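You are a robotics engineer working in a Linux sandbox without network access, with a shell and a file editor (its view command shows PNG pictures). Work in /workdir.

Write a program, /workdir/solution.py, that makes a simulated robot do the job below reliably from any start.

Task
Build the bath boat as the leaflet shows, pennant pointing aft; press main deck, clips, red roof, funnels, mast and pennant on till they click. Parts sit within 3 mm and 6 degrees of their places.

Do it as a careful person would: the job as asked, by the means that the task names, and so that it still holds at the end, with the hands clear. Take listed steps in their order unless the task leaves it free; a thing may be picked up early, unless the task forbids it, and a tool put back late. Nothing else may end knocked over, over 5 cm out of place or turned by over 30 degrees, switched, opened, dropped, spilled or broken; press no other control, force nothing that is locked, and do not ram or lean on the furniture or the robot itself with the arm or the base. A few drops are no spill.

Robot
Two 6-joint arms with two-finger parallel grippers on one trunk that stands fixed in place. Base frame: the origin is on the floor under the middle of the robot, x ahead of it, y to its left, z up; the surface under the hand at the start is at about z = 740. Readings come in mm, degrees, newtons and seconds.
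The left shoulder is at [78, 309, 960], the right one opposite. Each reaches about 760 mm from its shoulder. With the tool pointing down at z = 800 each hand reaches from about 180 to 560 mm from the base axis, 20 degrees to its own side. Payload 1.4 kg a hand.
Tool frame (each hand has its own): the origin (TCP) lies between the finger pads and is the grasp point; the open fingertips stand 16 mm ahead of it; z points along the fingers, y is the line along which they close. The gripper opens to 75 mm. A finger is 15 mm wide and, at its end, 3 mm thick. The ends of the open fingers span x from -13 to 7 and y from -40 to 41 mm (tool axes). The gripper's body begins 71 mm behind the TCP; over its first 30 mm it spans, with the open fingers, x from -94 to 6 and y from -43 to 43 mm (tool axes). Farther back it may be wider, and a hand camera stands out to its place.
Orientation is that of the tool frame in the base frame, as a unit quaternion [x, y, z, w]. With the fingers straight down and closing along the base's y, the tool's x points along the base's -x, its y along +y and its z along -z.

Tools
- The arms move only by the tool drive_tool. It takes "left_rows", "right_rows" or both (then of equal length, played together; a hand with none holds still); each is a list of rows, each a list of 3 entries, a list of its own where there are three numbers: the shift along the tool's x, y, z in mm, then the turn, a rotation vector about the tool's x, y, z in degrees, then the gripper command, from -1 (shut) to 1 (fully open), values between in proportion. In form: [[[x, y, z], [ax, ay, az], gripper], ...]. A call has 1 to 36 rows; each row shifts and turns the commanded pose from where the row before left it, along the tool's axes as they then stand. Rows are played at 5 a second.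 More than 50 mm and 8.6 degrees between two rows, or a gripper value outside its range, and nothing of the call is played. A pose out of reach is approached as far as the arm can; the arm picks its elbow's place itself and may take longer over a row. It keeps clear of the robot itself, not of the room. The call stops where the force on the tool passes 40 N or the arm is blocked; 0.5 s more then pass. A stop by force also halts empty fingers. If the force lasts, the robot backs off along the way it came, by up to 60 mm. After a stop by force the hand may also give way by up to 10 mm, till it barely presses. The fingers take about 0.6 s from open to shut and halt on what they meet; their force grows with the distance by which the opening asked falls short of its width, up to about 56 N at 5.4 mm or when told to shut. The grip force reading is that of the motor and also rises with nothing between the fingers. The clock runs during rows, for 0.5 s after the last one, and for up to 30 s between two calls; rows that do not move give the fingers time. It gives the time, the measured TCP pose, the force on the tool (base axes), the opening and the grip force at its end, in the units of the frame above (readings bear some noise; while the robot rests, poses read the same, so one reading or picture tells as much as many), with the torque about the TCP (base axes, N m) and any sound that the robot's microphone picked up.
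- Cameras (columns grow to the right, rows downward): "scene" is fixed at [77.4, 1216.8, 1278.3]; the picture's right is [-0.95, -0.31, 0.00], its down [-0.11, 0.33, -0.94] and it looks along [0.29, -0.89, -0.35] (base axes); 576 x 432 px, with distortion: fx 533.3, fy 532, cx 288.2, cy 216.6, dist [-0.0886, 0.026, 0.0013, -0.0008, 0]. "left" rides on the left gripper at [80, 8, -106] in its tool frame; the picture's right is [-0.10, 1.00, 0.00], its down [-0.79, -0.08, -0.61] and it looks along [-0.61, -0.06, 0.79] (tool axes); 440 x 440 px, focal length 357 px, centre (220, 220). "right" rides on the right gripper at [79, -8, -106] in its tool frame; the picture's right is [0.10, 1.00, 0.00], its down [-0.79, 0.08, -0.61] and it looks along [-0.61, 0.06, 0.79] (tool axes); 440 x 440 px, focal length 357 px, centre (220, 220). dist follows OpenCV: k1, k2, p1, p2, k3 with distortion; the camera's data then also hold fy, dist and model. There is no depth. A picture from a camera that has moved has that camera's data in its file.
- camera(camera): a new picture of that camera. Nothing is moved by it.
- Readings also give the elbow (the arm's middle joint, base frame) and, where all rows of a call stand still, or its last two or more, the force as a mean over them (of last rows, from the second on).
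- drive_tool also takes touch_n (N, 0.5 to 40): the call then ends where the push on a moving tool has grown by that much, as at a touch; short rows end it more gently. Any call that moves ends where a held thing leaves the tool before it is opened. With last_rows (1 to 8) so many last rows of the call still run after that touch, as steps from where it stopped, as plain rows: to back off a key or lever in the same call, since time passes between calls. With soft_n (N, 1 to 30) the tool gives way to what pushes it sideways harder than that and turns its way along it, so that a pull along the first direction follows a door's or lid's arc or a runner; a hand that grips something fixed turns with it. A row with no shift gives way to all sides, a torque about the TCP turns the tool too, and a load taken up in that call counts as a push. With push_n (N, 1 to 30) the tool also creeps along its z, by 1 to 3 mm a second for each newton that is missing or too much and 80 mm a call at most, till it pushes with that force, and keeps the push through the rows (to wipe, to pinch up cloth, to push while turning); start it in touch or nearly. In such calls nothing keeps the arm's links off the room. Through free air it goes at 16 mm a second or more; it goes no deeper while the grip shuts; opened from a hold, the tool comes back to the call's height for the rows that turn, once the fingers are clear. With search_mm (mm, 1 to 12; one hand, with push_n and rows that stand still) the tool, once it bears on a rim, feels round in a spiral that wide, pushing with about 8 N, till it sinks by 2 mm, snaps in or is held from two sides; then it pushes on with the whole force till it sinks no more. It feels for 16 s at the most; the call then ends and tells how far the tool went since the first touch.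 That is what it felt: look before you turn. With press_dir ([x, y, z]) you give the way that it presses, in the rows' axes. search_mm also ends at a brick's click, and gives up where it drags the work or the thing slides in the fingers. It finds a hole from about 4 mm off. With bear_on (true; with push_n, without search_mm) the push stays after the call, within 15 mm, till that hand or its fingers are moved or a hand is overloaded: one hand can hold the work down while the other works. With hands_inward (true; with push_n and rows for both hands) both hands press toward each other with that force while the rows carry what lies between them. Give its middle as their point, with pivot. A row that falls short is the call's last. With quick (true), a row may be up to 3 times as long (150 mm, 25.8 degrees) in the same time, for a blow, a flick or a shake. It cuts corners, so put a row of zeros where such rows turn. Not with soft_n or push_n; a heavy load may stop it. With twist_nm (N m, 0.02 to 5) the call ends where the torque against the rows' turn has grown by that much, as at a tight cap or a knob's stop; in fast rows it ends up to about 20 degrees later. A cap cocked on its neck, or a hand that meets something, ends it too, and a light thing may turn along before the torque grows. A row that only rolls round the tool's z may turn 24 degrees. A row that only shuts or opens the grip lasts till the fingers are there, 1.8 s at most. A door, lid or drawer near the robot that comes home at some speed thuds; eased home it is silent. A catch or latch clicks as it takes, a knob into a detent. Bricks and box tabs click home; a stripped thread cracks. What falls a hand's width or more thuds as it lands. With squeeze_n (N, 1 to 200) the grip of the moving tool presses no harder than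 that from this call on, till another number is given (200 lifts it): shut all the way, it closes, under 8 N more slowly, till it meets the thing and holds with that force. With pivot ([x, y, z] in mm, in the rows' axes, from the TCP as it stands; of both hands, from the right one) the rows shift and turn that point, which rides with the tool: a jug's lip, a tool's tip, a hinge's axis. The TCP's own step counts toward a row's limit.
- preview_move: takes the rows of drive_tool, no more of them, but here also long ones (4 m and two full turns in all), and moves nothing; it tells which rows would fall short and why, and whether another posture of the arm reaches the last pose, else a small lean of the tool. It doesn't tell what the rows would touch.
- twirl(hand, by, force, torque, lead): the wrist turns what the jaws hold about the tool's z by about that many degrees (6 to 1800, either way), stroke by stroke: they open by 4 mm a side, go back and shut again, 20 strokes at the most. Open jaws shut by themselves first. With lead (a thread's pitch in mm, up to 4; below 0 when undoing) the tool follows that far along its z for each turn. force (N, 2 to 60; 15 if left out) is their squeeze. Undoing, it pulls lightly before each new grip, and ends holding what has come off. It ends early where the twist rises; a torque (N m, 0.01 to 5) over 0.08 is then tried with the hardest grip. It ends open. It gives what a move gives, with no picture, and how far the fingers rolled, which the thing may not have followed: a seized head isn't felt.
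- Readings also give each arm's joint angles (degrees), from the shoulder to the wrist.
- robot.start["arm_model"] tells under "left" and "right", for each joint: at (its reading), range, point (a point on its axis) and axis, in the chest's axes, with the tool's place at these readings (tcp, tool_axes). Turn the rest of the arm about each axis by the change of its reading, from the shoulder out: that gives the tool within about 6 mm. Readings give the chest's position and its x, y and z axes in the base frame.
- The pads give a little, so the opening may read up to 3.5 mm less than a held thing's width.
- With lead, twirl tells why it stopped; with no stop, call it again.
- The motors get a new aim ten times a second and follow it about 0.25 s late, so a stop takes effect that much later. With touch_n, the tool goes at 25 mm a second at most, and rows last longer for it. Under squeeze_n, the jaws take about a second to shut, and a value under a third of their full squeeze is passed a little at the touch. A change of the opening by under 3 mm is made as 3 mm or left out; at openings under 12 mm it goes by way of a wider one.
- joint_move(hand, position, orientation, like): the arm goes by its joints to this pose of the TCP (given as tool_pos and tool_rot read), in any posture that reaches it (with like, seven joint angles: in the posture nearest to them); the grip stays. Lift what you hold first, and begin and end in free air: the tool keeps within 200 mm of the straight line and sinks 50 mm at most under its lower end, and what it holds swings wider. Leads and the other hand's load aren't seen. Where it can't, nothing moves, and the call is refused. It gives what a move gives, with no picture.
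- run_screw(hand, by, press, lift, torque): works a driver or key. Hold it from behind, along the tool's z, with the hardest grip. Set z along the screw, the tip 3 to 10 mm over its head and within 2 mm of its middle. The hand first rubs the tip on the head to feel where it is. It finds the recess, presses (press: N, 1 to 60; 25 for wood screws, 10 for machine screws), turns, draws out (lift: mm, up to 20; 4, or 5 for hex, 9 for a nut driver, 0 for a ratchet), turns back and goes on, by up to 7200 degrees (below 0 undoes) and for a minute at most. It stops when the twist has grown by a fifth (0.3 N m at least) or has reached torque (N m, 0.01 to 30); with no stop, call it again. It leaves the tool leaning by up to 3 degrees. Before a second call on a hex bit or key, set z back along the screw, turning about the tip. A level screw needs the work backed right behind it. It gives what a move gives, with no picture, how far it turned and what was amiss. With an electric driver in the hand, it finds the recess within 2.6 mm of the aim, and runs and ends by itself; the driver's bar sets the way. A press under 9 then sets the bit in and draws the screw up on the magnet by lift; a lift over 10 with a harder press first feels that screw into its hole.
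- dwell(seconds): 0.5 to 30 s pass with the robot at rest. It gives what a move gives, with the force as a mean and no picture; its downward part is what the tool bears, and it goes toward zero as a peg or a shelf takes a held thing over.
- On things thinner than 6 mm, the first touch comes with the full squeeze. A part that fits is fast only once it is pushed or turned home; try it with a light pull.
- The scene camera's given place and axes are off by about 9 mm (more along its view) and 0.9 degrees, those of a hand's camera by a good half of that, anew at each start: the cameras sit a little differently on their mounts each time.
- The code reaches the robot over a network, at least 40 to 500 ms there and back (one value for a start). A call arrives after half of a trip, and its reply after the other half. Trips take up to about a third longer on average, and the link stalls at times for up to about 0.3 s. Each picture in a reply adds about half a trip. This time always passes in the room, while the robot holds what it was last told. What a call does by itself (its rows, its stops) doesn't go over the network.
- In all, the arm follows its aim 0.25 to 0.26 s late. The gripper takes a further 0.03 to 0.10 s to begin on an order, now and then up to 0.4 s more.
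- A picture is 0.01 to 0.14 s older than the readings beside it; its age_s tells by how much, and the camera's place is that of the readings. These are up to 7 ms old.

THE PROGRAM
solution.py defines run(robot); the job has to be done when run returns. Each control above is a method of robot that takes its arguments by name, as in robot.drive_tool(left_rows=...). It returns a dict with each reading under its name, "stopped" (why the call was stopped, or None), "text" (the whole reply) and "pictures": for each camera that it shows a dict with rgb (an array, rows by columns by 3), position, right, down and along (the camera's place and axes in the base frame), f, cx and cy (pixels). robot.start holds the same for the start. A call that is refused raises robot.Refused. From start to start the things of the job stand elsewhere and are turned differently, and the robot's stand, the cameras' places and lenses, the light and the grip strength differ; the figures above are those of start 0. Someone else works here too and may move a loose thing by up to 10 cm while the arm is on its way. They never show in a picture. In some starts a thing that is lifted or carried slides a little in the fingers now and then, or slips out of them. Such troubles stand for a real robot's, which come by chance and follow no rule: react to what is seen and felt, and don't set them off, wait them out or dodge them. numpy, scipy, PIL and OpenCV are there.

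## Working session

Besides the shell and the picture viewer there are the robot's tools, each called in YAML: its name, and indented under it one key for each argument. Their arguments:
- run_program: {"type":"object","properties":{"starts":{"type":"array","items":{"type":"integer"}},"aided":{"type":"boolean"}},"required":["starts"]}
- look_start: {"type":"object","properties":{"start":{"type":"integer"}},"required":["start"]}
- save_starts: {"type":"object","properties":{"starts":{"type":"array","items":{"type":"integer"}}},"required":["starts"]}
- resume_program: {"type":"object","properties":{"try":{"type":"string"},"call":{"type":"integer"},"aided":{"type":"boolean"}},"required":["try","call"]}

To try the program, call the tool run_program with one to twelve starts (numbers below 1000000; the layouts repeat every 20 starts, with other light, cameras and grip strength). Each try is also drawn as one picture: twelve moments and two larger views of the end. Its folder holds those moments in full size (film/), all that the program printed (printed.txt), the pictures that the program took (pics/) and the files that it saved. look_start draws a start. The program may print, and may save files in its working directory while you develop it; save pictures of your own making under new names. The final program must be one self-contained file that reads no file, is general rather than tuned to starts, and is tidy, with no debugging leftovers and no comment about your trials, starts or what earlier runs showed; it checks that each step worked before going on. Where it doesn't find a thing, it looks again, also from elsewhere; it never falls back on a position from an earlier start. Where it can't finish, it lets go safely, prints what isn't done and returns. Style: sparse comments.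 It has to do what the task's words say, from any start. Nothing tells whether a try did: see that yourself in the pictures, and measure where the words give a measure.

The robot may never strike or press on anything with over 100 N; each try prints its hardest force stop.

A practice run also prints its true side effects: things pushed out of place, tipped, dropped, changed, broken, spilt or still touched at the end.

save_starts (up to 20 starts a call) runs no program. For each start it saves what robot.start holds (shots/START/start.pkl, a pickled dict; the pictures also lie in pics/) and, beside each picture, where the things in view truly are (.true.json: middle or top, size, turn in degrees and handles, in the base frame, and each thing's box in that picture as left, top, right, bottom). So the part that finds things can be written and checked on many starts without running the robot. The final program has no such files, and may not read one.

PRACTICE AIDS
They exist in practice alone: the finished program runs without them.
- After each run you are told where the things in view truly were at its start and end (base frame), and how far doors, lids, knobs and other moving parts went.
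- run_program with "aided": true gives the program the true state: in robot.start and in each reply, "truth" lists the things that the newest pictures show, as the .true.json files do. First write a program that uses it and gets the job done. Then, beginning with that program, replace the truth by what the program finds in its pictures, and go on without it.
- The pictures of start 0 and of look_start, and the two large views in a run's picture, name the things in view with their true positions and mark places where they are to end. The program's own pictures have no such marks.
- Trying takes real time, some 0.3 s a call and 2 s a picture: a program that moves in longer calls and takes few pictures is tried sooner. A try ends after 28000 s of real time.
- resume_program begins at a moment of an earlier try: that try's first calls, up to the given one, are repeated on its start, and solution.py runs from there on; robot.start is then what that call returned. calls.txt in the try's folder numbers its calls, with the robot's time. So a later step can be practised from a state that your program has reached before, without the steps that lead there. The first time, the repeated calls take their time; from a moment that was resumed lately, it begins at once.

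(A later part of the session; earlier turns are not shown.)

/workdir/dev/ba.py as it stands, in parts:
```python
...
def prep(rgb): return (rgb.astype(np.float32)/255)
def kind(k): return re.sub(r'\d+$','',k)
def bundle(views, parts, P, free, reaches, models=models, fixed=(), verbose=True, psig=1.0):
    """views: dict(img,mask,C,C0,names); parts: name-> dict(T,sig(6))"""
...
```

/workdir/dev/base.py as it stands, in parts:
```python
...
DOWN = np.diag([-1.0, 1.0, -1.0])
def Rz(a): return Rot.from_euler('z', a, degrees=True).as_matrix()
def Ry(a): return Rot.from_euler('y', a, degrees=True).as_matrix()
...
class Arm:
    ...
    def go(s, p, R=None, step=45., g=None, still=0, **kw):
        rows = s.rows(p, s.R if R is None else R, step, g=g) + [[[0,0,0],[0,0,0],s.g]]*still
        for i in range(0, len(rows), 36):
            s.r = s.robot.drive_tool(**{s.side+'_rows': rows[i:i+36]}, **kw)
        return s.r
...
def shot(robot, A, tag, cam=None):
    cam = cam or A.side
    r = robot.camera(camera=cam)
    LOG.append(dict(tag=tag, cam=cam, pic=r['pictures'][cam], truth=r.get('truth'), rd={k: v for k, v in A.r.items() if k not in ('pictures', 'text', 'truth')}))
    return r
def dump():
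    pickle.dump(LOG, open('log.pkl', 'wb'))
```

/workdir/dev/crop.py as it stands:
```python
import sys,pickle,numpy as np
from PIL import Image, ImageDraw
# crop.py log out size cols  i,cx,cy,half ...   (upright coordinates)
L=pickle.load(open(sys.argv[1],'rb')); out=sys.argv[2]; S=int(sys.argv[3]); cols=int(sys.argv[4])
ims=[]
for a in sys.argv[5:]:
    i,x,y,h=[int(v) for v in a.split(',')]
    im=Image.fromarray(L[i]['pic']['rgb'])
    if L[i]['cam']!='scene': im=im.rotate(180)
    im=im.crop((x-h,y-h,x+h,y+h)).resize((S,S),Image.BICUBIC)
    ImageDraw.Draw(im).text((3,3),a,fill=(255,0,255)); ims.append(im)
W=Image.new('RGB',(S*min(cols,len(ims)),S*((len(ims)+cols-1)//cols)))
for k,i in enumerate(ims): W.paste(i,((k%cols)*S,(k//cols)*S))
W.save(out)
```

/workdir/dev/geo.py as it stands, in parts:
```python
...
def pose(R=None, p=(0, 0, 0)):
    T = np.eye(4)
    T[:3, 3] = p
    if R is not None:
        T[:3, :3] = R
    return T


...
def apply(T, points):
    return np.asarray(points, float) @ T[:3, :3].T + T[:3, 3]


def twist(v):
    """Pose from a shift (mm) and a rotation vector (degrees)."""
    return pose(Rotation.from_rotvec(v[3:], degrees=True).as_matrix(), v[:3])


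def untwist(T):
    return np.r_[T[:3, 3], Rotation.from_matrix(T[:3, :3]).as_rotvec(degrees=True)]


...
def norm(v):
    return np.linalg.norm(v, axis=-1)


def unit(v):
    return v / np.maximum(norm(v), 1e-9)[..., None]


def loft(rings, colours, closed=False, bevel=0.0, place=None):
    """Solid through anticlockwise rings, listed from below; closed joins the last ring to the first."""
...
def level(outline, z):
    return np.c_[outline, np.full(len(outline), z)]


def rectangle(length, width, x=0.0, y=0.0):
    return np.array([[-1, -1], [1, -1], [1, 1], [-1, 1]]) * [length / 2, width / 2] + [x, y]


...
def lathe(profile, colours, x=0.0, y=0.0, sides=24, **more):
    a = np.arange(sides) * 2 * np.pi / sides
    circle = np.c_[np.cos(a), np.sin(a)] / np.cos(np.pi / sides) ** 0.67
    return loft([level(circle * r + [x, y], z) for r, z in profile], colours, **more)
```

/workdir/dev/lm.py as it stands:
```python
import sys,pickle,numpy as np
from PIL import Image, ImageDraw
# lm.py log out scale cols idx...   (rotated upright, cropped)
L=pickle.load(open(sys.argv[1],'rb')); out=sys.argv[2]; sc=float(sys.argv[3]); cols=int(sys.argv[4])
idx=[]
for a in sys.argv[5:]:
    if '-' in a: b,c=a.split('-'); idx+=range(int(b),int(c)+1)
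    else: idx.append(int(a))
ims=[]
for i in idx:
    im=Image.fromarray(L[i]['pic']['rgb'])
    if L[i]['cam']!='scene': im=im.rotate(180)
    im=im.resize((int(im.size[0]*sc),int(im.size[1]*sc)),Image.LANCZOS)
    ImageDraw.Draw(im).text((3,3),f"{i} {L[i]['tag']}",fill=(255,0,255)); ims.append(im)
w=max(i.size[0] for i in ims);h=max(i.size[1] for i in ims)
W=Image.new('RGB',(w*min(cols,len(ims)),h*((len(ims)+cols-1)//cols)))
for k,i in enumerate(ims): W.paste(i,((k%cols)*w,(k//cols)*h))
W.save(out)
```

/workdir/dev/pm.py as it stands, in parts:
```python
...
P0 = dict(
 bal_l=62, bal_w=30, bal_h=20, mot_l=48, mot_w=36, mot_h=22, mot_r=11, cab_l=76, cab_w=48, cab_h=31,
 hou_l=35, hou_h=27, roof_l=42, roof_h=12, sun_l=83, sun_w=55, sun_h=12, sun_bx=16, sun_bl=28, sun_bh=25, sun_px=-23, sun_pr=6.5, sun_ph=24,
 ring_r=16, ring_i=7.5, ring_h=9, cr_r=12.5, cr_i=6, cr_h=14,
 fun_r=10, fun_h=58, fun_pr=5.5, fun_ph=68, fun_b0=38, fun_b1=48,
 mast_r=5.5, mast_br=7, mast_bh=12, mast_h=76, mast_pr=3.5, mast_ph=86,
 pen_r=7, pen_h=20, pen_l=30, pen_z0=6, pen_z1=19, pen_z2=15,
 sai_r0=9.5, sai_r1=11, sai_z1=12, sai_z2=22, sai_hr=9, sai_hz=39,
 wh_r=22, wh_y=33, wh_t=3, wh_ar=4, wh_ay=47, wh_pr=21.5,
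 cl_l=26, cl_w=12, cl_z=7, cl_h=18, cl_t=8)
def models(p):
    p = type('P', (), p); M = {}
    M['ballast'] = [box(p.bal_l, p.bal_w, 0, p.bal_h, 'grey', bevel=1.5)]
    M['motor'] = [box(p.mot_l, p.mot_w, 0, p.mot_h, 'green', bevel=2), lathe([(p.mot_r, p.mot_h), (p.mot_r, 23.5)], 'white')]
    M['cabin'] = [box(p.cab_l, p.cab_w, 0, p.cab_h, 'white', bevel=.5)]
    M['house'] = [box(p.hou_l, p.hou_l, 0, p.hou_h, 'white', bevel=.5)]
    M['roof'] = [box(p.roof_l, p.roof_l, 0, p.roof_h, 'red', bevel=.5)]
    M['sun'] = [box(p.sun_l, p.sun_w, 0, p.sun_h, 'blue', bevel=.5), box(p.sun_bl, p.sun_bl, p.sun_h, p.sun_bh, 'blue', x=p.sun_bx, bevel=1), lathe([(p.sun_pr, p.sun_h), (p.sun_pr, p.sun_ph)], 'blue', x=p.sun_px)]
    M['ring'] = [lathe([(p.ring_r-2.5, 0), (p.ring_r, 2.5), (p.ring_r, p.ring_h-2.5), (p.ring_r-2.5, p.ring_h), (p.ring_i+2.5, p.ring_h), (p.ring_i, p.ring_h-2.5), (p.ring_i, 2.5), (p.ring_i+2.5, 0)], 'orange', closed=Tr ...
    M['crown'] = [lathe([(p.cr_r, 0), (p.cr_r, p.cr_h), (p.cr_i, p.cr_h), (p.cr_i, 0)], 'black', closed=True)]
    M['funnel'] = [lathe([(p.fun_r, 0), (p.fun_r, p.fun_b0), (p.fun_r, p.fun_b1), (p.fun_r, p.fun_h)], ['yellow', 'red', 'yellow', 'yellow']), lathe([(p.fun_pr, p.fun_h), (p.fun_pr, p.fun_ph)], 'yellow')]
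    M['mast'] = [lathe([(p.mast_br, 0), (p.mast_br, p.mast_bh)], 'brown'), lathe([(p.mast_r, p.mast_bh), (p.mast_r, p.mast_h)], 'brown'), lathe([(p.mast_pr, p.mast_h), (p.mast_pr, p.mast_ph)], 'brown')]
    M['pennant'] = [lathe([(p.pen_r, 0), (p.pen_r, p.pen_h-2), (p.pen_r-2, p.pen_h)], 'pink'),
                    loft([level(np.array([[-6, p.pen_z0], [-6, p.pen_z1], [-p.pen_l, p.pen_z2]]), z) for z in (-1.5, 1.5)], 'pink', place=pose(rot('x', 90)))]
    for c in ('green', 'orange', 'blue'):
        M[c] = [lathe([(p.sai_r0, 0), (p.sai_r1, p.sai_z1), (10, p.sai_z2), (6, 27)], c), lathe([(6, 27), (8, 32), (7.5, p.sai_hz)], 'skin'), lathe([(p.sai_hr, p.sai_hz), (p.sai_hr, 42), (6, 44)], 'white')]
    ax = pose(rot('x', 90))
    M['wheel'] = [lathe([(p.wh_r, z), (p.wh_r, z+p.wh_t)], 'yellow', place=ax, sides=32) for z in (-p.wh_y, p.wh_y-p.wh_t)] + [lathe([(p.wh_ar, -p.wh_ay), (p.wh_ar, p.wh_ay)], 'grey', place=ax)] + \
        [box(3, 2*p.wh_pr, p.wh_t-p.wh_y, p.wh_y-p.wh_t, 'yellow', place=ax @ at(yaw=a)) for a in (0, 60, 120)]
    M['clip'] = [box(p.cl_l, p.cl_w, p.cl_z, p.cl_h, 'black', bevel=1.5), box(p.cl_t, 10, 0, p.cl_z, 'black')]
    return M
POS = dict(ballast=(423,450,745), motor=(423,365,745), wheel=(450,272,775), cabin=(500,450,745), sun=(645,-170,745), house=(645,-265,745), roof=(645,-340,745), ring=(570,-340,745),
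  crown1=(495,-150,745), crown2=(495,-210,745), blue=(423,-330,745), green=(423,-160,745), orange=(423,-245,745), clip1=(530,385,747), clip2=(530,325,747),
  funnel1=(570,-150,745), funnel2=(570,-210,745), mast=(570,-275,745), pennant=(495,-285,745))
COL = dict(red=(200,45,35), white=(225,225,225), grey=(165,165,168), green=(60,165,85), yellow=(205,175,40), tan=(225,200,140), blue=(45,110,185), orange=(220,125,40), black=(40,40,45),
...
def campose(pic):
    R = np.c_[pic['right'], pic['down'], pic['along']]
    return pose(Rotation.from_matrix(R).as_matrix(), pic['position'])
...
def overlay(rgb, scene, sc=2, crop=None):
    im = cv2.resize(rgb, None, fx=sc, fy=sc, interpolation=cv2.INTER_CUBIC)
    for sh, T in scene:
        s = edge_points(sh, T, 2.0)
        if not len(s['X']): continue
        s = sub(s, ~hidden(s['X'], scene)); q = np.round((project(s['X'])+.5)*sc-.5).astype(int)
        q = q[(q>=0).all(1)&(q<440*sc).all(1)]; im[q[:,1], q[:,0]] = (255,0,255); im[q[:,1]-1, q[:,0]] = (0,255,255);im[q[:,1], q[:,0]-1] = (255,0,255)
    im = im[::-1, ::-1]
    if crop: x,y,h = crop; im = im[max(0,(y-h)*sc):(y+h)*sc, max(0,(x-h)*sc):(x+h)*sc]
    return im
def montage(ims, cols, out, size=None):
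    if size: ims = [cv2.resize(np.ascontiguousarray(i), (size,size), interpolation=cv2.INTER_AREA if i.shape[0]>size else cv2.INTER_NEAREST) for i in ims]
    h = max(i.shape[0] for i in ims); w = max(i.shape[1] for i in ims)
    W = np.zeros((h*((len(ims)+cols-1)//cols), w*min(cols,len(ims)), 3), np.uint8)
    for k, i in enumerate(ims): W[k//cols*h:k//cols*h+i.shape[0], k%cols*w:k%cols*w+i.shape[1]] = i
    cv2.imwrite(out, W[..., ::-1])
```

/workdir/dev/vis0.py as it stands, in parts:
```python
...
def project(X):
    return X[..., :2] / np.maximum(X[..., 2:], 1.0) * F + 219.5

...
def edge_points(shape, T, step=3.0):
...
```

View /tmp/m.png

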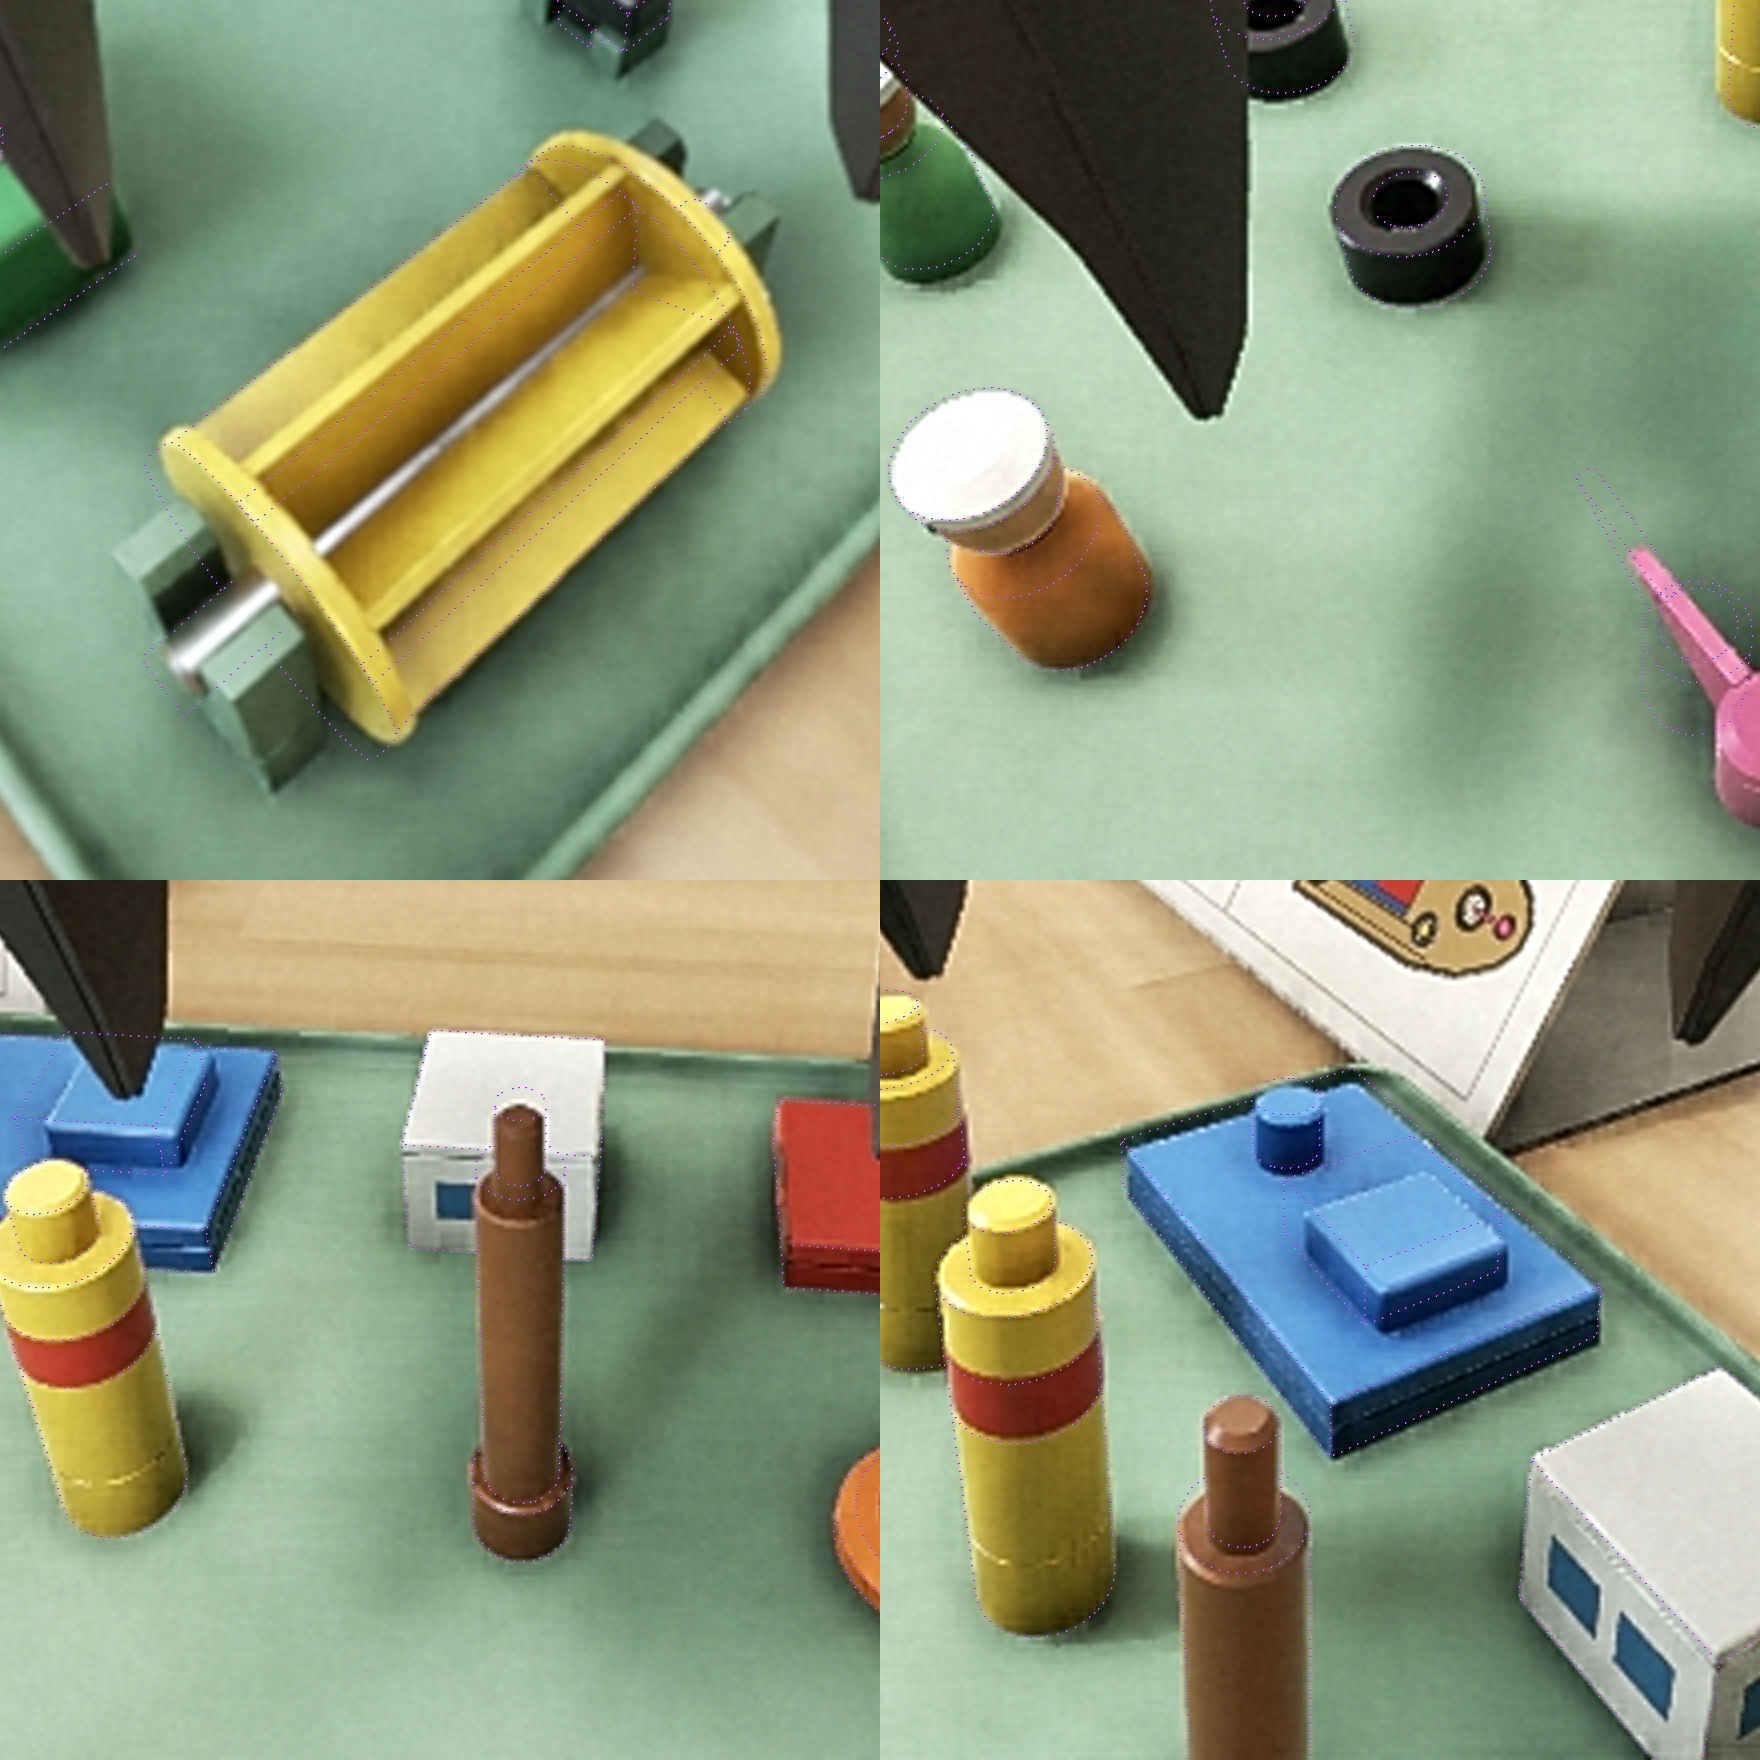

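```bash
cd /workdir/dev; cat > kin0.py <<'E'
from ba import *
def joints(side,T):
    """axes and points of the six joints for tool pose T"""
    b=np.array([60.,300. if side=='left' else -300.,960.]); R=T[:3,:3]; C=apply(T,[-44,0,-166.5])
    a=np.arctan2(*(C-b)[1::-1]); e=np.array([np.cos(a),np.sin(a),0]); n=np.array([-e[1],e[0],0]); up=np.array([0,0,1.])
    z=unit(R[:,2]-n*(n@R[:,2])); W=C-73.8*z; Sh=b+20*e; d=norm(W-Sh)
    ang=np.arctan2((W-Sh)[2],(W-Sh)@e)+np.arccos(np.clip((264**2+d*d-252.3**2)/(2*264*d),-1,1))
    E=Sh+264*(np.cos(ang)*e+np.sin(ang)*up)
    return np.array([up,n,n,n,np.cross(n,z),R[:,2]]),np.array([b,Sh,E,W,C,C])
def toolpose(rd,side): return pose(Rotation.from_quat(rd[side+'_tool_rot']).as_matrix(),rd[side+'_tool_pos'])
def design(side,T,C,mode):
    A,Pt=joints(side,T); R=C[:3,:3]
    J=np.c_[np.radians(np.cross(A,C[:3,3]-Pt))@R,A@R].T
    cols=[J[:,:5],np.eye(6)]; sig=[2]*5+[5,5,5,2,2,2]
    if mode>0:
        com=apply(T,[-40,0,-110]); g=np.array([0,0,-1.])
        tq=np.array([np.cross(com-p,g)@a for a,p in zip(A,Pt)])/300
        cols.append((J*tq)[:,1:5]); sig+=[2,2,4,4]
    if mode>1:
        cols.append(np.c_[np.r_[R.T,np.zeros((3,3))]]); sig+=[3]*3
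    return np.hstack(cols),np.array(sig,float)
if __name__=='__main__':
  L=pickle.load(open('../runs/005_start3/log.pkl','rb')); views,parts,P=pickle.load(open('ba1.pkl','rb'))
  for side in('left','right'):
    vs=[v for v in views if L[v['i']]['cam']==side and v['i'] in (4,5,7,8,12,16,17,19,20,42,43,45,47,48,49,50,51,52,53,54,55,56,57,58,59,60,61,62,63,65,66,67,68,69)]
    for mode in(0,1,2):
        D=[];Y=[];w=np.array([1,1,1,5,5,5.])
        for v in vs:
            l=L[v['i']];C=campose(l['pic']);d,sig=design(side,toolpose(l['rd'],side),C,mode);D.append(d*w[:,None]);Y.append(untwist(inv(C)@v['C'])*w)
        D=np.vstack(D);Y=np.concatenate(Y);x=np.linalg.solve(D.T@D+np.diag(sig**-2),D.T@Y);r=(Y-D@x).reshape(-1,6)/w
        print(side,mode,x,r.std(0))
    print(np.c_[[v['i'] for v in vs],r])
E
python3 kin0.py
```

```text
left 0 [-0.45  1.5  -1.65  1.05 -0.43  2.98 -1.78 -3.18  0.33 -0.23  1.29] [1.84 0.97 0.85 0.12 0.61 0.36]
left 1 [-0.46  3.36 -0.8   0.42 -0.43  2.79  0.4  -6.37  0.33 -0.23  1.29 -1.03 -0.78  0.27 -0.26] [1.94 1.07 1.   0.11 0.54 0.31]
left 2 [-0.66  4.03 -1.    0.4  -0.44  2.41  0.82 -6.51  0.35 -0.11  1.12 -1.14 -1.2   0.54  0.01 -2.24  1.23  1.24] [1.84 1.1  1.01 0.11 0.54 0.31]
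[[ 4.    0.09  1.89  1.39  0.18 -0.34 -0.21]
 [ 5.   -1.64 -0.8  -0.4  -0.11 -0.06  0.03]
 [ 7.    2.24 -0.64 -1.11 -0.07 -0.34 -0.22]
 [ 8.    2.89 -0.26 -1.79 -0.14 -0.69  0.07]
 [12.   -0.21  1.88 -0.62 -0.08  0.45 -0.44]
 [16.   -2.72  0.02 -0.12  0.1   1.2   0.71]
 [17.   -2.32 -1.59  1.27  0.18  0.32  0.18]
 [19.    0.73 -0.31  0.33 -0.06 -0.31 -0.14]
 [20.    1.04 -0.17  0.77  0.01 -0.23  0.03]]
right 0 [-0.77  1.39 -2.99  3.44 -1.87 -2.75 -3.11  0.46  0.96  0.34 -0.5 ] [2.27 1.76 1.35 0.5  0.49 0.82]
right 1 [-0.77  0.67 -1.94  3.83 -1.84 -2.7  -4.43  1.71  0.75  0.34 -0.5   0.51 -1.73  3.1   5.82] [2.26 1.79 1.41 0.42 0.48 0.83]
right 2 [-0.77 -0.62 -0.03  2.54 -1.83 -2.95 -3.4   0.14  0.64  0.34 -0.5   0.17 -0.19  2.38  7.24  7.23  1.02 -2.03] [1.85 1.6  1.05 0.41 0.48 0.84]
[[42.   -2.17  1.62 -0.29  0.07  0.15  0.47]
 [43.   -0.72 -0.84 -0.08  0.14 -0.21  0.52]
 [45.   -1.22  1.87 -1.02 -0.21  0.27  0.73]
 [47.    2.77 -2.87  0.94 -0.94 -0.69 -0.32]
 [48.    3.01 -0.01  1.48 -0.09 -1.12 -0.67]
 [49.    5.11  2.75  1.19  0.52 -1.1  -1.19]
 [50.    1.75 -0.18  1.05 -0.1  -0.54 -0.6 ]
 [51.   -2.47  1.31 -0.32 -0.01  0.26  0.52]
 [52.   -1.02 -1.04 -1.08  0.22  0.1   0.63]
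 [53.   -0.19 -1.65  1.31 -0.15 -0.24 -0.21]
 [54.   -2.06 -0.33 -0.81  0.11  0.4   0.24]
 [55.    1.02  0.01 -0.19 -0.11 -0.04  0.18]
 [56.    0.17  0.8  -0.21  0.29  0.05  0.01]
 [57.   -0.69 -0.04 -0.88 -0.07  0.51  0.37]
 [58.   -0.67 -1.01 -1.14 -0.67  0.38  0.37]
 [59.    0.64  1.05 -1.17  0.47  0.22  0.14]
 [60.   -0.87  0.08 -0.32  0.01  0.53  0.47]
 [61.   -1.05 -1.83 -0.25 -0.77  0.49  0.47]
 [62.   -0.26 -0.49  0.27 -0.04 -0.1   0.13]
 [63.   -2.54 -0.02 -1.03 -0.12  0.38  0.59]
 [65.   -0.28 -3.29 -0.52 -0.39 -0.05 -0.3 ]
 [66.    1.61 -0.35  0.09  0.   -0.64  0.11]
 [67.    2.35  3.52  3.44  0.93  0.42 -3.44]
 [68.   -1.22 -1.32 -0.47  0.27  0.52  0.25]
 [69.   -1.13  2.1   0.01  0.64  0.03  0.52]]
```

```bash
cd /workdir/dev; cat > rect.py <<'E'
from kin0 import *
def rectify(rgb,C,T,z,xr,yr,sc=4,grid=10):
    x=np.arange(xr[0],xr[1],1/sc);y=np.arange(yr[1],yr[0],-1/sc);X,Y=np.meshgrid(x,y)
    q=project(apply(inv(C)@T,np.dstack([X,Y,np.full_like(X,z)]))).astype(np.float32)
    im=cv2.remap(rgb,q[...,0],q[...,1],cv2.INTER_CUBIC)
    for gx in range(int(np.ceil(xr[0]/grid))*grid,xr[1],grid):
        for gy in range(int(np.ceil(yr[0]/grid))*grid,yr[1],grid):
            cv2.circle(im,(int((gx-xr[0])*sc),int((yr[1]-gy)*sc)),2 if gx%50==0 or gy%50==0 else 1,(255,0,255) if gx%50==0 or gy%50==0 else (0,0,255),-1)
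    return im
if __name__=='__main__':
    L=pickle.load(open('../runs/005_start3/log.pkl','rb')); views,parts,P=pickle.load(open('ba1.pkl','rb'))
    x=dict(left=np.array([-0.45,1.5,-1.65,1.05,-0.43,2.98,-1.78,-3.18,0.33,-0.23,1.29]),right=np.array([-0.77,1.39,-2.99,3.44,-1.87,-2.75,-3.11,0.46,0.96,0.34,-0.5]))
    pred={}
    for i,l in enumerate(L):
        C=campose(l['pic']);pred[i]=C@twist(design(l['cam'],toolpose(l['rd'],l['cam']),C,0)[0]@x[l['cam']])
    pickle.dump(pred,open('pred.pkl','wb'))
    D=at(627,363,745,-90);H=at(534,57,740,-90)
    montage([rectify(L[25]['pic']['rgb'],pred[25],D,4,(-125,125),(-60,60),3),rectify(L[39]['pic']['rgb'],pred[39],H,44,(-100,150),(-60,60),3),rectify(L[31]['pic']['rgb'],pred[31],H,44,(-150,100),(-60,60),3),rectify(L[31]['pic']['rgb'],pred[31],H,34,(-150,100),(-60,60),3),
      rectify(L[31]['pic']['rgb'],pred[31],H,16,(-150,100),(-60,60),3),rectify(L[39]['pic']['rgb'],pred[39],H,16,(-100,150),(-60,60),3)],2,'/tmp/m.png')
E
python3 rect.py
```

```text
(no output)
```

View /tmp/m.png

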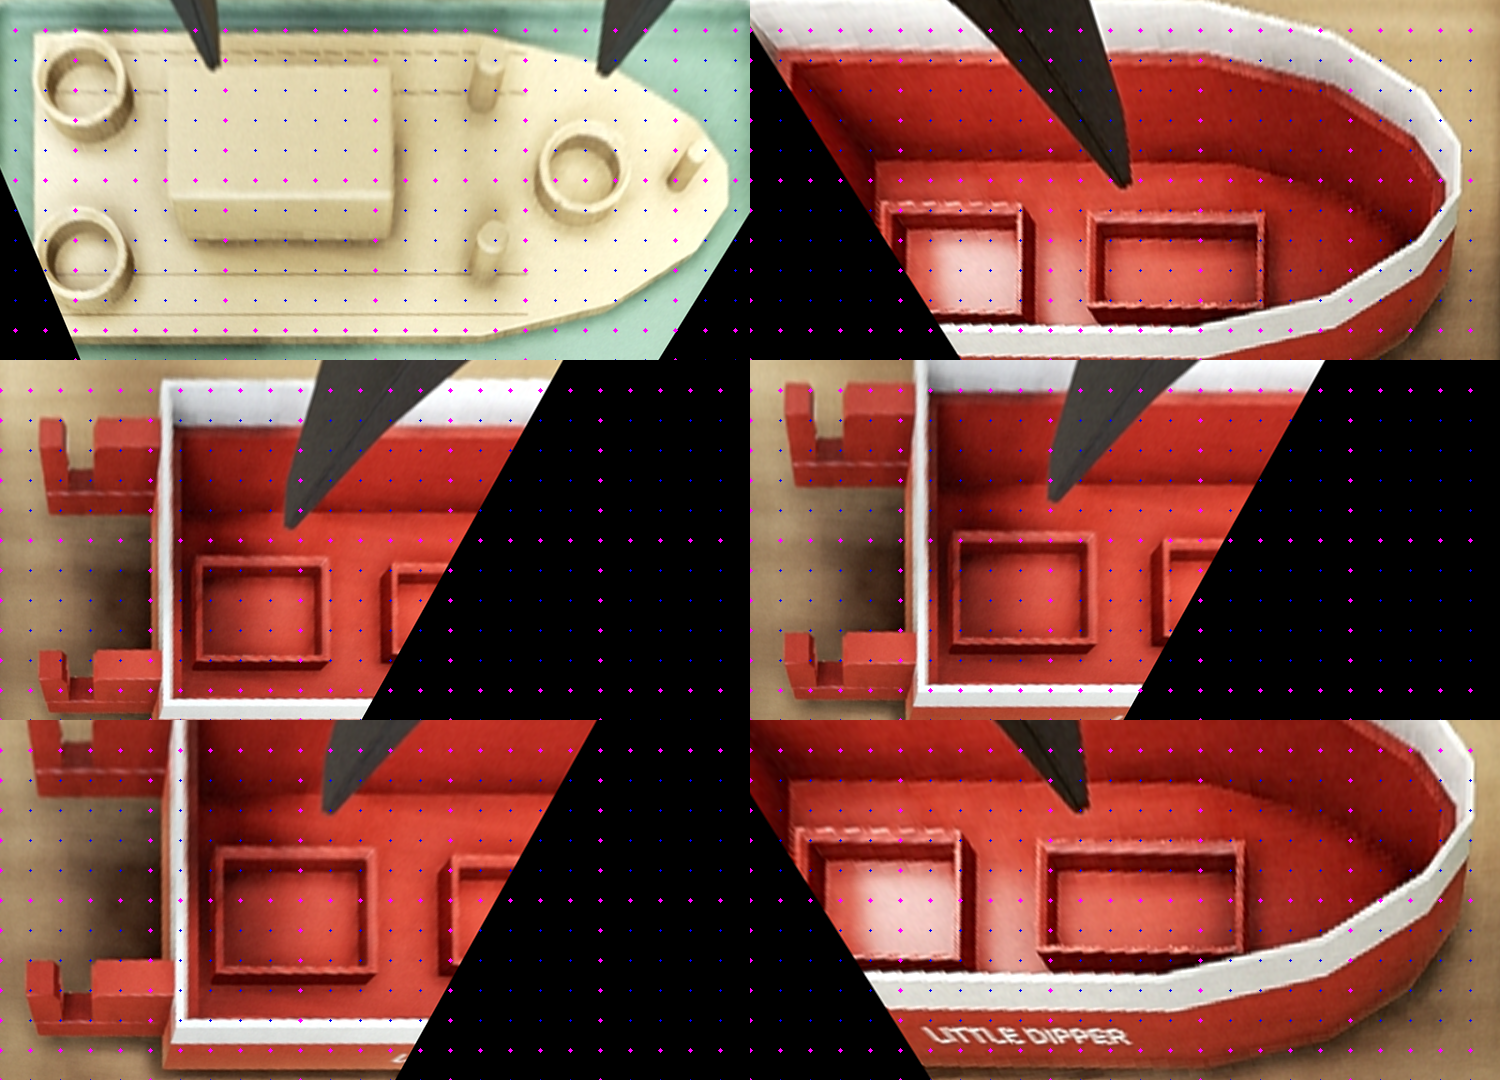

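```bash
cd /workdir
cd dev; python3 - <<'E'
s=open('pm.py').read()
s=s.replace("sun_bx=16, sun_bl=28, sun_bh=25, sun_px=-23, sun_pr=6.5, sun_ph=24","sun_bx=17, sun_bl=28, sun_bh=21, sun_px=-22, sun_pr=6.5, sun_ph=24")
s=s.replace("wh_y=33, wh_t=3","wh_y=31, wh_t=3").replace("mast_h=76, mast_pr=3.5, mast_ph=86","mast_h=74, mast_pr=3.3, mast_ph=83").replace("fun_h=58, fun_pr=5.5, fun_ph=68, fun_b0=38, fun_b1=48","fun_h=56, fun_pr=5.5, fun_ph=65.5, fun_b0=36, fun_b1=46")
s=s.replace("cl_t=8)","""cl_t=8,
 d_x0=-116.5, d_y0=51, d_x1=33, d_x2=76, d_y2=40, d_x3=104, d_y3=22, d_x4=116.5, d_y4=6, d_t=4, d_bx=-33, d_bl=70, d_bw=42, d_bh=19, d_ax=-101, d_ay=30, d_fx=66, d_ro=15, d_ri=12, d_rh=9,
 d_px=33, d_py=26, d_pr=4.7, d_ph=14, d_mx=98, d_mr=3.5, d_mh=14,
 h_x0=-98, h_y0=55, h_x1=53, h_x2=97, h_y2=44, h_x3=127, h_y3=26, h_x4=141.5, h_y4=7, h_h=44, h_wz=36, h_t=2.5, h_lz=36, h_lt=6, h_fz=6, h_bi=3, h_bb=12, h_it=9,
 h_sz=12, h_mx=-52, h_ml=55, h_mw=43, h_bx=25, h_bl=69, h_bw=37, h_st=2.5,
 f_y=38, f_w=10, f_x0=-141.5, f_s=-126, f_sw=10, f_z0=20, f_z1=26, f_z2=38,
 t_l=300, t_w=280, t_h=12)
def boat(x0, y0, x1, x2, y2, x3, y3, x4, y4):
    h = np.array([[x0, -y0], [x1, -y0], [x2, -y2], [x3, -y3], [x4, -y4]], float)
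    return np.vstack([h, h[::-1]*[1, -1]])
def inset(P, d):
    n = unit(np.roll(P, -1, 0) - P)[:, ::-1]*[-1, 1]; m = np.roll(n, 1, 0)
    return P + d*(n + m)/(1 + (n*m).sum(1))[:, None]""")
s=s.replace("    return M\n","""    O = boat(p.d_x0, p.d_y0, p.d_x1, p.d_x2, p.d_y2, p.d_x3, p.d_y3, p.d_x4, p.d_y4)
    M['deck'] = [loft([level(O, 0), level(O, p.d_t)], 'tan'), box(p.d_bl, p.d_bw, p.d_t, p.d_bh, 'tan', x=p.d_bx, bevel=1.5)] + \\
        [lathe([(p.d_ro, p.d_t), (p.d_ro, p.d_rh), (p.d_ri, p.d_rh), (p.d_ri, p.d_t)], 'tan', x, y, closed=True) for x, y in ((p.d_ax, p.d_ay), (p.d_ax, -p.d_ay), (p.d_fx, 0))] + \\
        [lathe([(r, p.d_t), (r, h)], 'tan', x, y, sides=16) for x, y, r, h in ((p.d_px, p.d_py, p.d_pr, p.d_ph), (p.d_px, -p.d_py, p.d_pr, p.d_ph), (p.d_mx, 0, p.d_mr, p.d_mh))]
    O = boat(p.h_x0, p.h_y0, p.h_x1, p.h_x2, p.h_y2, p.h_x3, p.h_y3, p.h_x4, p.h_y4)
    B = inset(O, p.h_bi); B = B - np.c_[np.clip(B[:, 0] - 53, 0, 99)/88*p.h_bb, 0*B[:, 0]]
    M['hull'] = [loft([level(B, 0), level(O, p.h_wz), level(O, p.h_h), level(inset(O, p.h_t), p.h_h), level(inset(O, p.h_t), p.h_lz), level(inset(O, p.h_lt), p.h_lz), level(inset(B, p.h_it - 3), p.h_fz)], ['red', 'white', 'white', 'white', 'red', 'red', 'red'])] + \\
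        [loft([level(rectangle(l - d, w - d, x), z) for d, z in ((0, p.h_fz), (0, p.h_sz), (2*p.h_st, p.h_sz), (2*p.h_st, p.h_fz))], 'red', closed=True) for x, l, w in ((p.h_mx, p.h_ml, p.h_mw), (p.h_bx, p.h_bl, p.h_bw))]
    for y in (p.f_y, -p.f_y):
        for a, b, z0, z1 in ((p.f_x0, p.f_s - p.f_sw/2, p.f_z0, p.f_z2), (p.f_s + p.f_sw/2, p.h_x0, p.f_z0, p.f_z2), (p.f_s - p.f_sw/2, p.f_s + p.f_sw/2, p.f_z0, p.f_z1)):
            M['hull'].append(box(b - a, p.f_w, z0, z1, 'red', (a + b)/2, y))
    return M
""")
s=s.replace("pennant=(495,-285,745))","pennant=(488,-306,745), deck=(627,363,745), hull=(534,57,740))")
s=s.replace("s = edge_points(sh, T, 2.0)","s = edge_points(sh, T, 1.2/sc)")
s=s.replace("im[q[:,1], q[:,0]] = (255,0,255); im[q[:,1]-1, q[:,0]] = (0,255,255);im[q[:,1], q[:,0]-1] = (255,0,255)","im[q[:,1], q[:,0]] = (0,255,255) if sh.tri_colour[0] in('red','pink','black','brown','blue','orange') else (255,0,255)")
open('pm.py','w').write(s)
E
cat > ba2.py <<'E'
from ba import *
L=pickle.load(open('../runs/005_start3/log.pkl','rb')); cams,mask=pickle.load(open('cams0.pkl','rb')); pred=pickle.load(open('pred.pkl','rb'))
parts={k:dict(T=at(*v,-90),sig=[.3,.3,.05,.05,.05,.3]) for k,v in POS.items()}
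for k in('pennant','mast','funnel1','funnel2'): parts[k]['sig']=[5,5,.05,.05,.05,1]
parts['hull']['sig']=parts['deck']['sig']=[.1,.3,.05,.05,.05,.3]
parts['wheel']['sig'][4]=10; parts['wheel']['sig'][2]=1;parts['wheel']['T']=parts['wheel']['T']@pose(rot('y',-12))
views=[dict(i=i,img=prep(L[i]['pic']['rgb']),mask=mask[L[i]['cam']],C=pred[i],C0=pred[i],sig=[2,2,2,.7,.7,.7]) for i in pred if L[i]['tag']!='grip']
P=dict(P0)
bundle(views,parts,P,[],[10,8,6,5])
S=bundle(views,parts,P,list(P),[8,8,6,6,5,5,4,4,3,3,2,2,2],psig=2)
print({k:round(float(v),1) for k,v in P.items()})
for k in('pennant','wheel','hull','deck'): print(k,untwist(inv(parts[k]['T0'])@parts[k]['T']))
pickle.dump((views,parts,P),open('ba2.pkl','wb'))
V={v['i']:v for v in views}
montage([overlay(L[i]['pic']['rgb'],[(S[kind(k)],inv(V[i]['C'])@p['T']) for k,p in parts.items()],2,c) for i,c in ((31,(290,280,150)),(39,(150,250,150)),(26,(250,300,150)),(30,(250,250,150)))],2,'/tmp/m.png')
E
time python3 ba2.py
```

```text
{'ballast': 0.43, 'motor': 0.98, 'wheel': 1.23, 'cabin': 0.62, 'clip': 0.97, 'deck': 1.01, 'hull': 1.37, 'sun': 0.51, 'house': 0.39, 'roof': 0.36, 'crown': 0.79, 'funnel': 0.48, 'ring': 0.72, 'green': 1.22, 'orange': 1.16, 'mast': 0.75, 'pennant': 1.55, 'blue': 0.86}
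{'ballast': 0.26, 'motor': 0.58, 'wheel': 0.34, 'cabin': 0.28, 'clip': 0.44, 'deck': 0.23, 'hull': 0.52, 'green': 0.26, 'sun': 0.23, 'house': 0.16, 'roof': 0.16, 'crown': 0.27, 'funnel': 0.21, 'ring': 0.15, 'orange': 0.24, 'mast': 0.23, 'pennant': 0.88, 'blue': 0.22}
{'bal_l': 61.0, 'bal_w': 29.7, 'bal_h': 19.0, 'mot_l': 48.8, 'mot_w': 35.6, 'mot_h': 21.8, 'mot_r': 11.5, 'cab_l': 76.6, 'cab_w': 48.9, 'cab_h': 29.7, 'hou_l': 35.5, 'hou_h': 26.6, 'roof_l': 42.4, 'roof_h': 11.4, 'sun_l': 83.2, 'sun_w': 55.4, 'sun_h': 11.5, 'sun_bx': 19.8, 'sun_bl': 26.5, 'sun_bh': 21.3, 'sun_px': -21.9, 'sun_pr': 6.7, 'sun_ph': 23.6, 'ring_r': 16.3, 'ring_i': 7.7, 'ring_h': 8.8, 'cr_r': 12.4, 'cr_i': 6.4, 'cr_h': 13.3, 'fun_r': 10.0, 'fun_h': 55.4, 'fun_pr': 5.5, 'fun_ph': 64.8, 'fun_b0': 35.6, 'fun_b1': 45.4, 'mast_r': 5.7, 'mast_br': 7.8, 'mast_bh': 11.9, 'mast_h': 70.1, 'mast_pr': 3.3, 'mast_ph': 82.0, 'pen_r': 6.6, 'pen_h': 19.5, 'pen_l': 30.4, 'pen_z0': 6.6, 'pen_z1': 18.7, 'pen_z2': 16.0, 'sai_r0': 10.4, 'sai_r1': 11.1, 'sai_z1': 14.5, 'sai_z2': 23.3, 'sai_hr': 9.5, 'sai_hz': 39.2, 'wh_r': 22.1, 'wh_y': 33.1, 'wh_t': 3.2, 'wh_ar': 4.2, 'wh_ay': 46.6, 'wh_pr': 21.0, 'cl_l': 25.1, 'cl_w': 12.0, 'cl_z': 4.4, 'cl_h': 15.2, 'cl_t': 8.7, 'd_x0': -117.4, 'd_y0': 51.0, 'd_x1': 33.1, 'd_x2': 77.1, 'd_y2': 40.3, 'd_x3': 106.1, 'd_y3': 22.0, 'd_x4': 117.0, 'd_y4': 6.6, 'd_t': 0.1, 'd_bx': -32.2, 'd_bl': 68.1, 'd_bw': 40.7, 'd_bh': 16.0, 'd_ax': -100.6, 'd_ay': 29.7, 'd_fx': 65.5, 'd_ro': 14.1, 'd_ri': 12.0, 'd_rh': 4.8, 'd_px': 33.4, 'd_py': 28.2, 'd_pr': 4.8, 'd_ph': 11.7, 'd_mx': 98.9, 'd_mr': 3.4, 'd_mh': 10.7, 'h_x0': -97.8, 'h_y0': 54.2, 'h_x1': 54.6, 'h_x2': 97.6, 'h_y2': 43.7, 'h_x3': 128.4, 'h_y3': 24.7, 'h_x4': 140.0, 'h_y4': 8.0, 'h_h': 44.0, 'h_wz': 31.5, 'h_t': 0.5, 'h_lz': 32.4, 'h_lt':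 3.1, 'h_fz': 3.8, 'h_bi': 0.3, 'h_bb': 10.0, 'h_it': 10.3, 'h_sz': 9.6, 'h_mx': -53.6, 'h_ml': 53.1, 'h_mw': 42.1, 'h_bx': 29.6, 'h_bl': 70.2, 'h_bw': 35.7, 'h_st': 0.1, 'f_y': 40.0, 'f_w': 9.8, 'f_x0': -140.6, 'f_s': -126.9, 'f_sw': 9.3, 'f_z0': 14.7, 'f_z1': 24.2, 'f_z2': 40.0, 't_l': 300.0, 't_w': 280.0, 't_h': 12.0}
pennant [ 0.15  2.33  0.    0.    0.   -0.22]
wheel [-0.03  0.07 -1.86 -0.05 -2.96  0.04]
hull [ 0.02  0.88 -0.02 -0.12 -0.17 -0.28]
deck [ 0.01  0.96  0.22 -0.16  0.    0.16]
real	0m27.126s
user	0m40.063s
sys	0m0.472s
```

View /tmp/m.png

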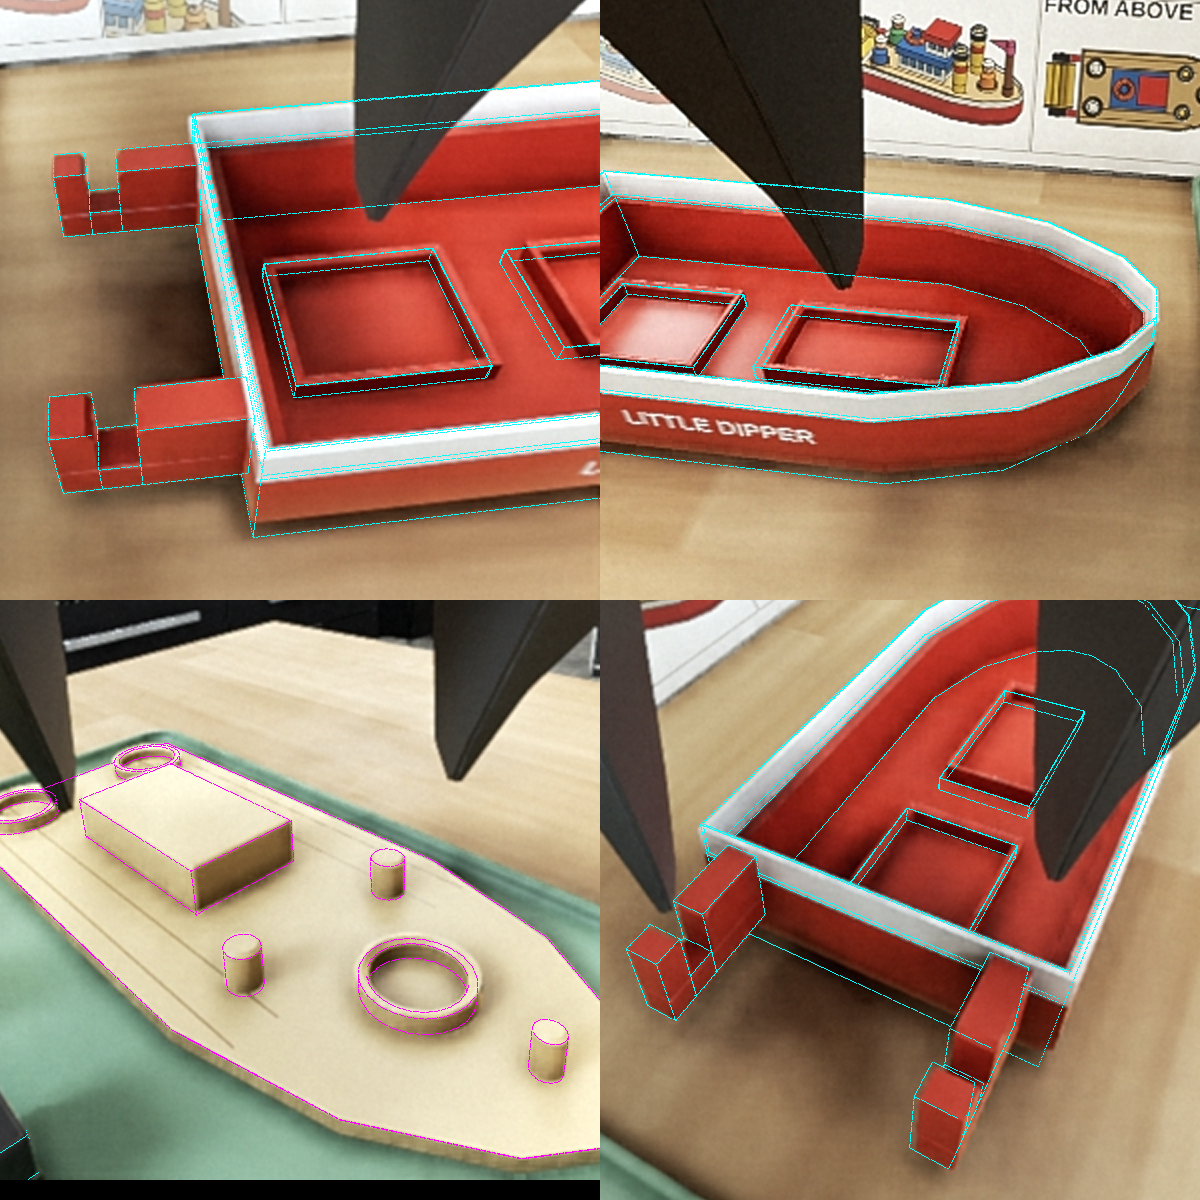

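```bash
cd /workdir; cat dev/base.py > solution.py; cat >> solution.py <<'E'
def run(robot):
    np.set_printoptions(precision=1, suppress=True, linewidth=200)
    L, R = Arm(robot, 'left'), Arm(robot, 'right')
    def rep(A, tag=''):
        p, M = A.pose()
        print(tag, 't%.1f' % A.r['time_s'], p, 'err', p - A.p, Rot.from_matrix(M @ A.R.T).as_rotvec(degrees=True), 'F', A.r[A.side+'_contact_force'], A.r['stopped'] or '')
    L.go([330, 100, 900], DOWN); R.go([330, -200, 900], Rz(60) @ DOWN)
    for yawL, p, M in ((0, [345, -20, 885], Rz(80) @ Ry(-30) @ DOWN), (0, [300, -10, 885], Rz(60) @ Ry(-35) @ DOWN)):
        R.go(p, M); rep(R)
        for g in (1, -1):
            L.go(L.p, g=g, still=3); R.r = L.r; shot(robot, R, 'side'); shot(robot, L, 'grip')
    R.go([330, -250, 900], DOWN)
    L.go([350, 100, 800], DOWN, g=-1); rep(L, 'arrive')
    for k in range(2): L.go(L.p); rep(L, 'still')
    for ax in range(3):
        out = []
        for d in [.5]*6 + [-.5]*8:
            L.go(L.p + np.eye(3)[ax]*d); out.append((L.pose()[0] - L.p)[ax])
        print('axis', ax, np.array(out))
    out = []
    for d in [.5]*5 + [-.5]*6:
        L.go(L.p, Rz(d) @ L.R); out.append(Rot.from_matrix(L.pose()[1] @ L.R.T).as_rotvec(degrees=True)[2])
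    print('yaw', np.array(out))
    for k in range(3): L.go(L.p - [0, 0, 8], step=2); rep(L, 'down')
    L.go(L.p - [0, 0, 35], step=2, touch_n=4); rep(L, 'touch'); print(L.r['text'][-330:])
    L.go(L.p); rep(L, 'still')
    L.go(L.p + [0, 0, 5], step=2); rep(L, 'up5')
    L.go(L.p + [0, 0, 5], step=2); rep(L, 'up5')
    L.go(L.p, still=14, push_n=10); rep(L, 'push'); print(L.r['text'][-330:])
    L.go(L.p); rep(L, 'still')
    L.go(L.p, still=10, push_n=25); rep(L, 'push')
    L.go(L.p + [0, 0, 20], step=5); rep(L, 'up20')
    L.go(L.p + [0, 0, 20], step=5); rep(L, 'up20')
    print(robot.preview_move(left_rows=[[[0, 0, 0], [0, 0, 0], -1], [[-400, 0, 0], [0, 0, 0], -1]]))
    dump()
E
```

```text
(no output)
```

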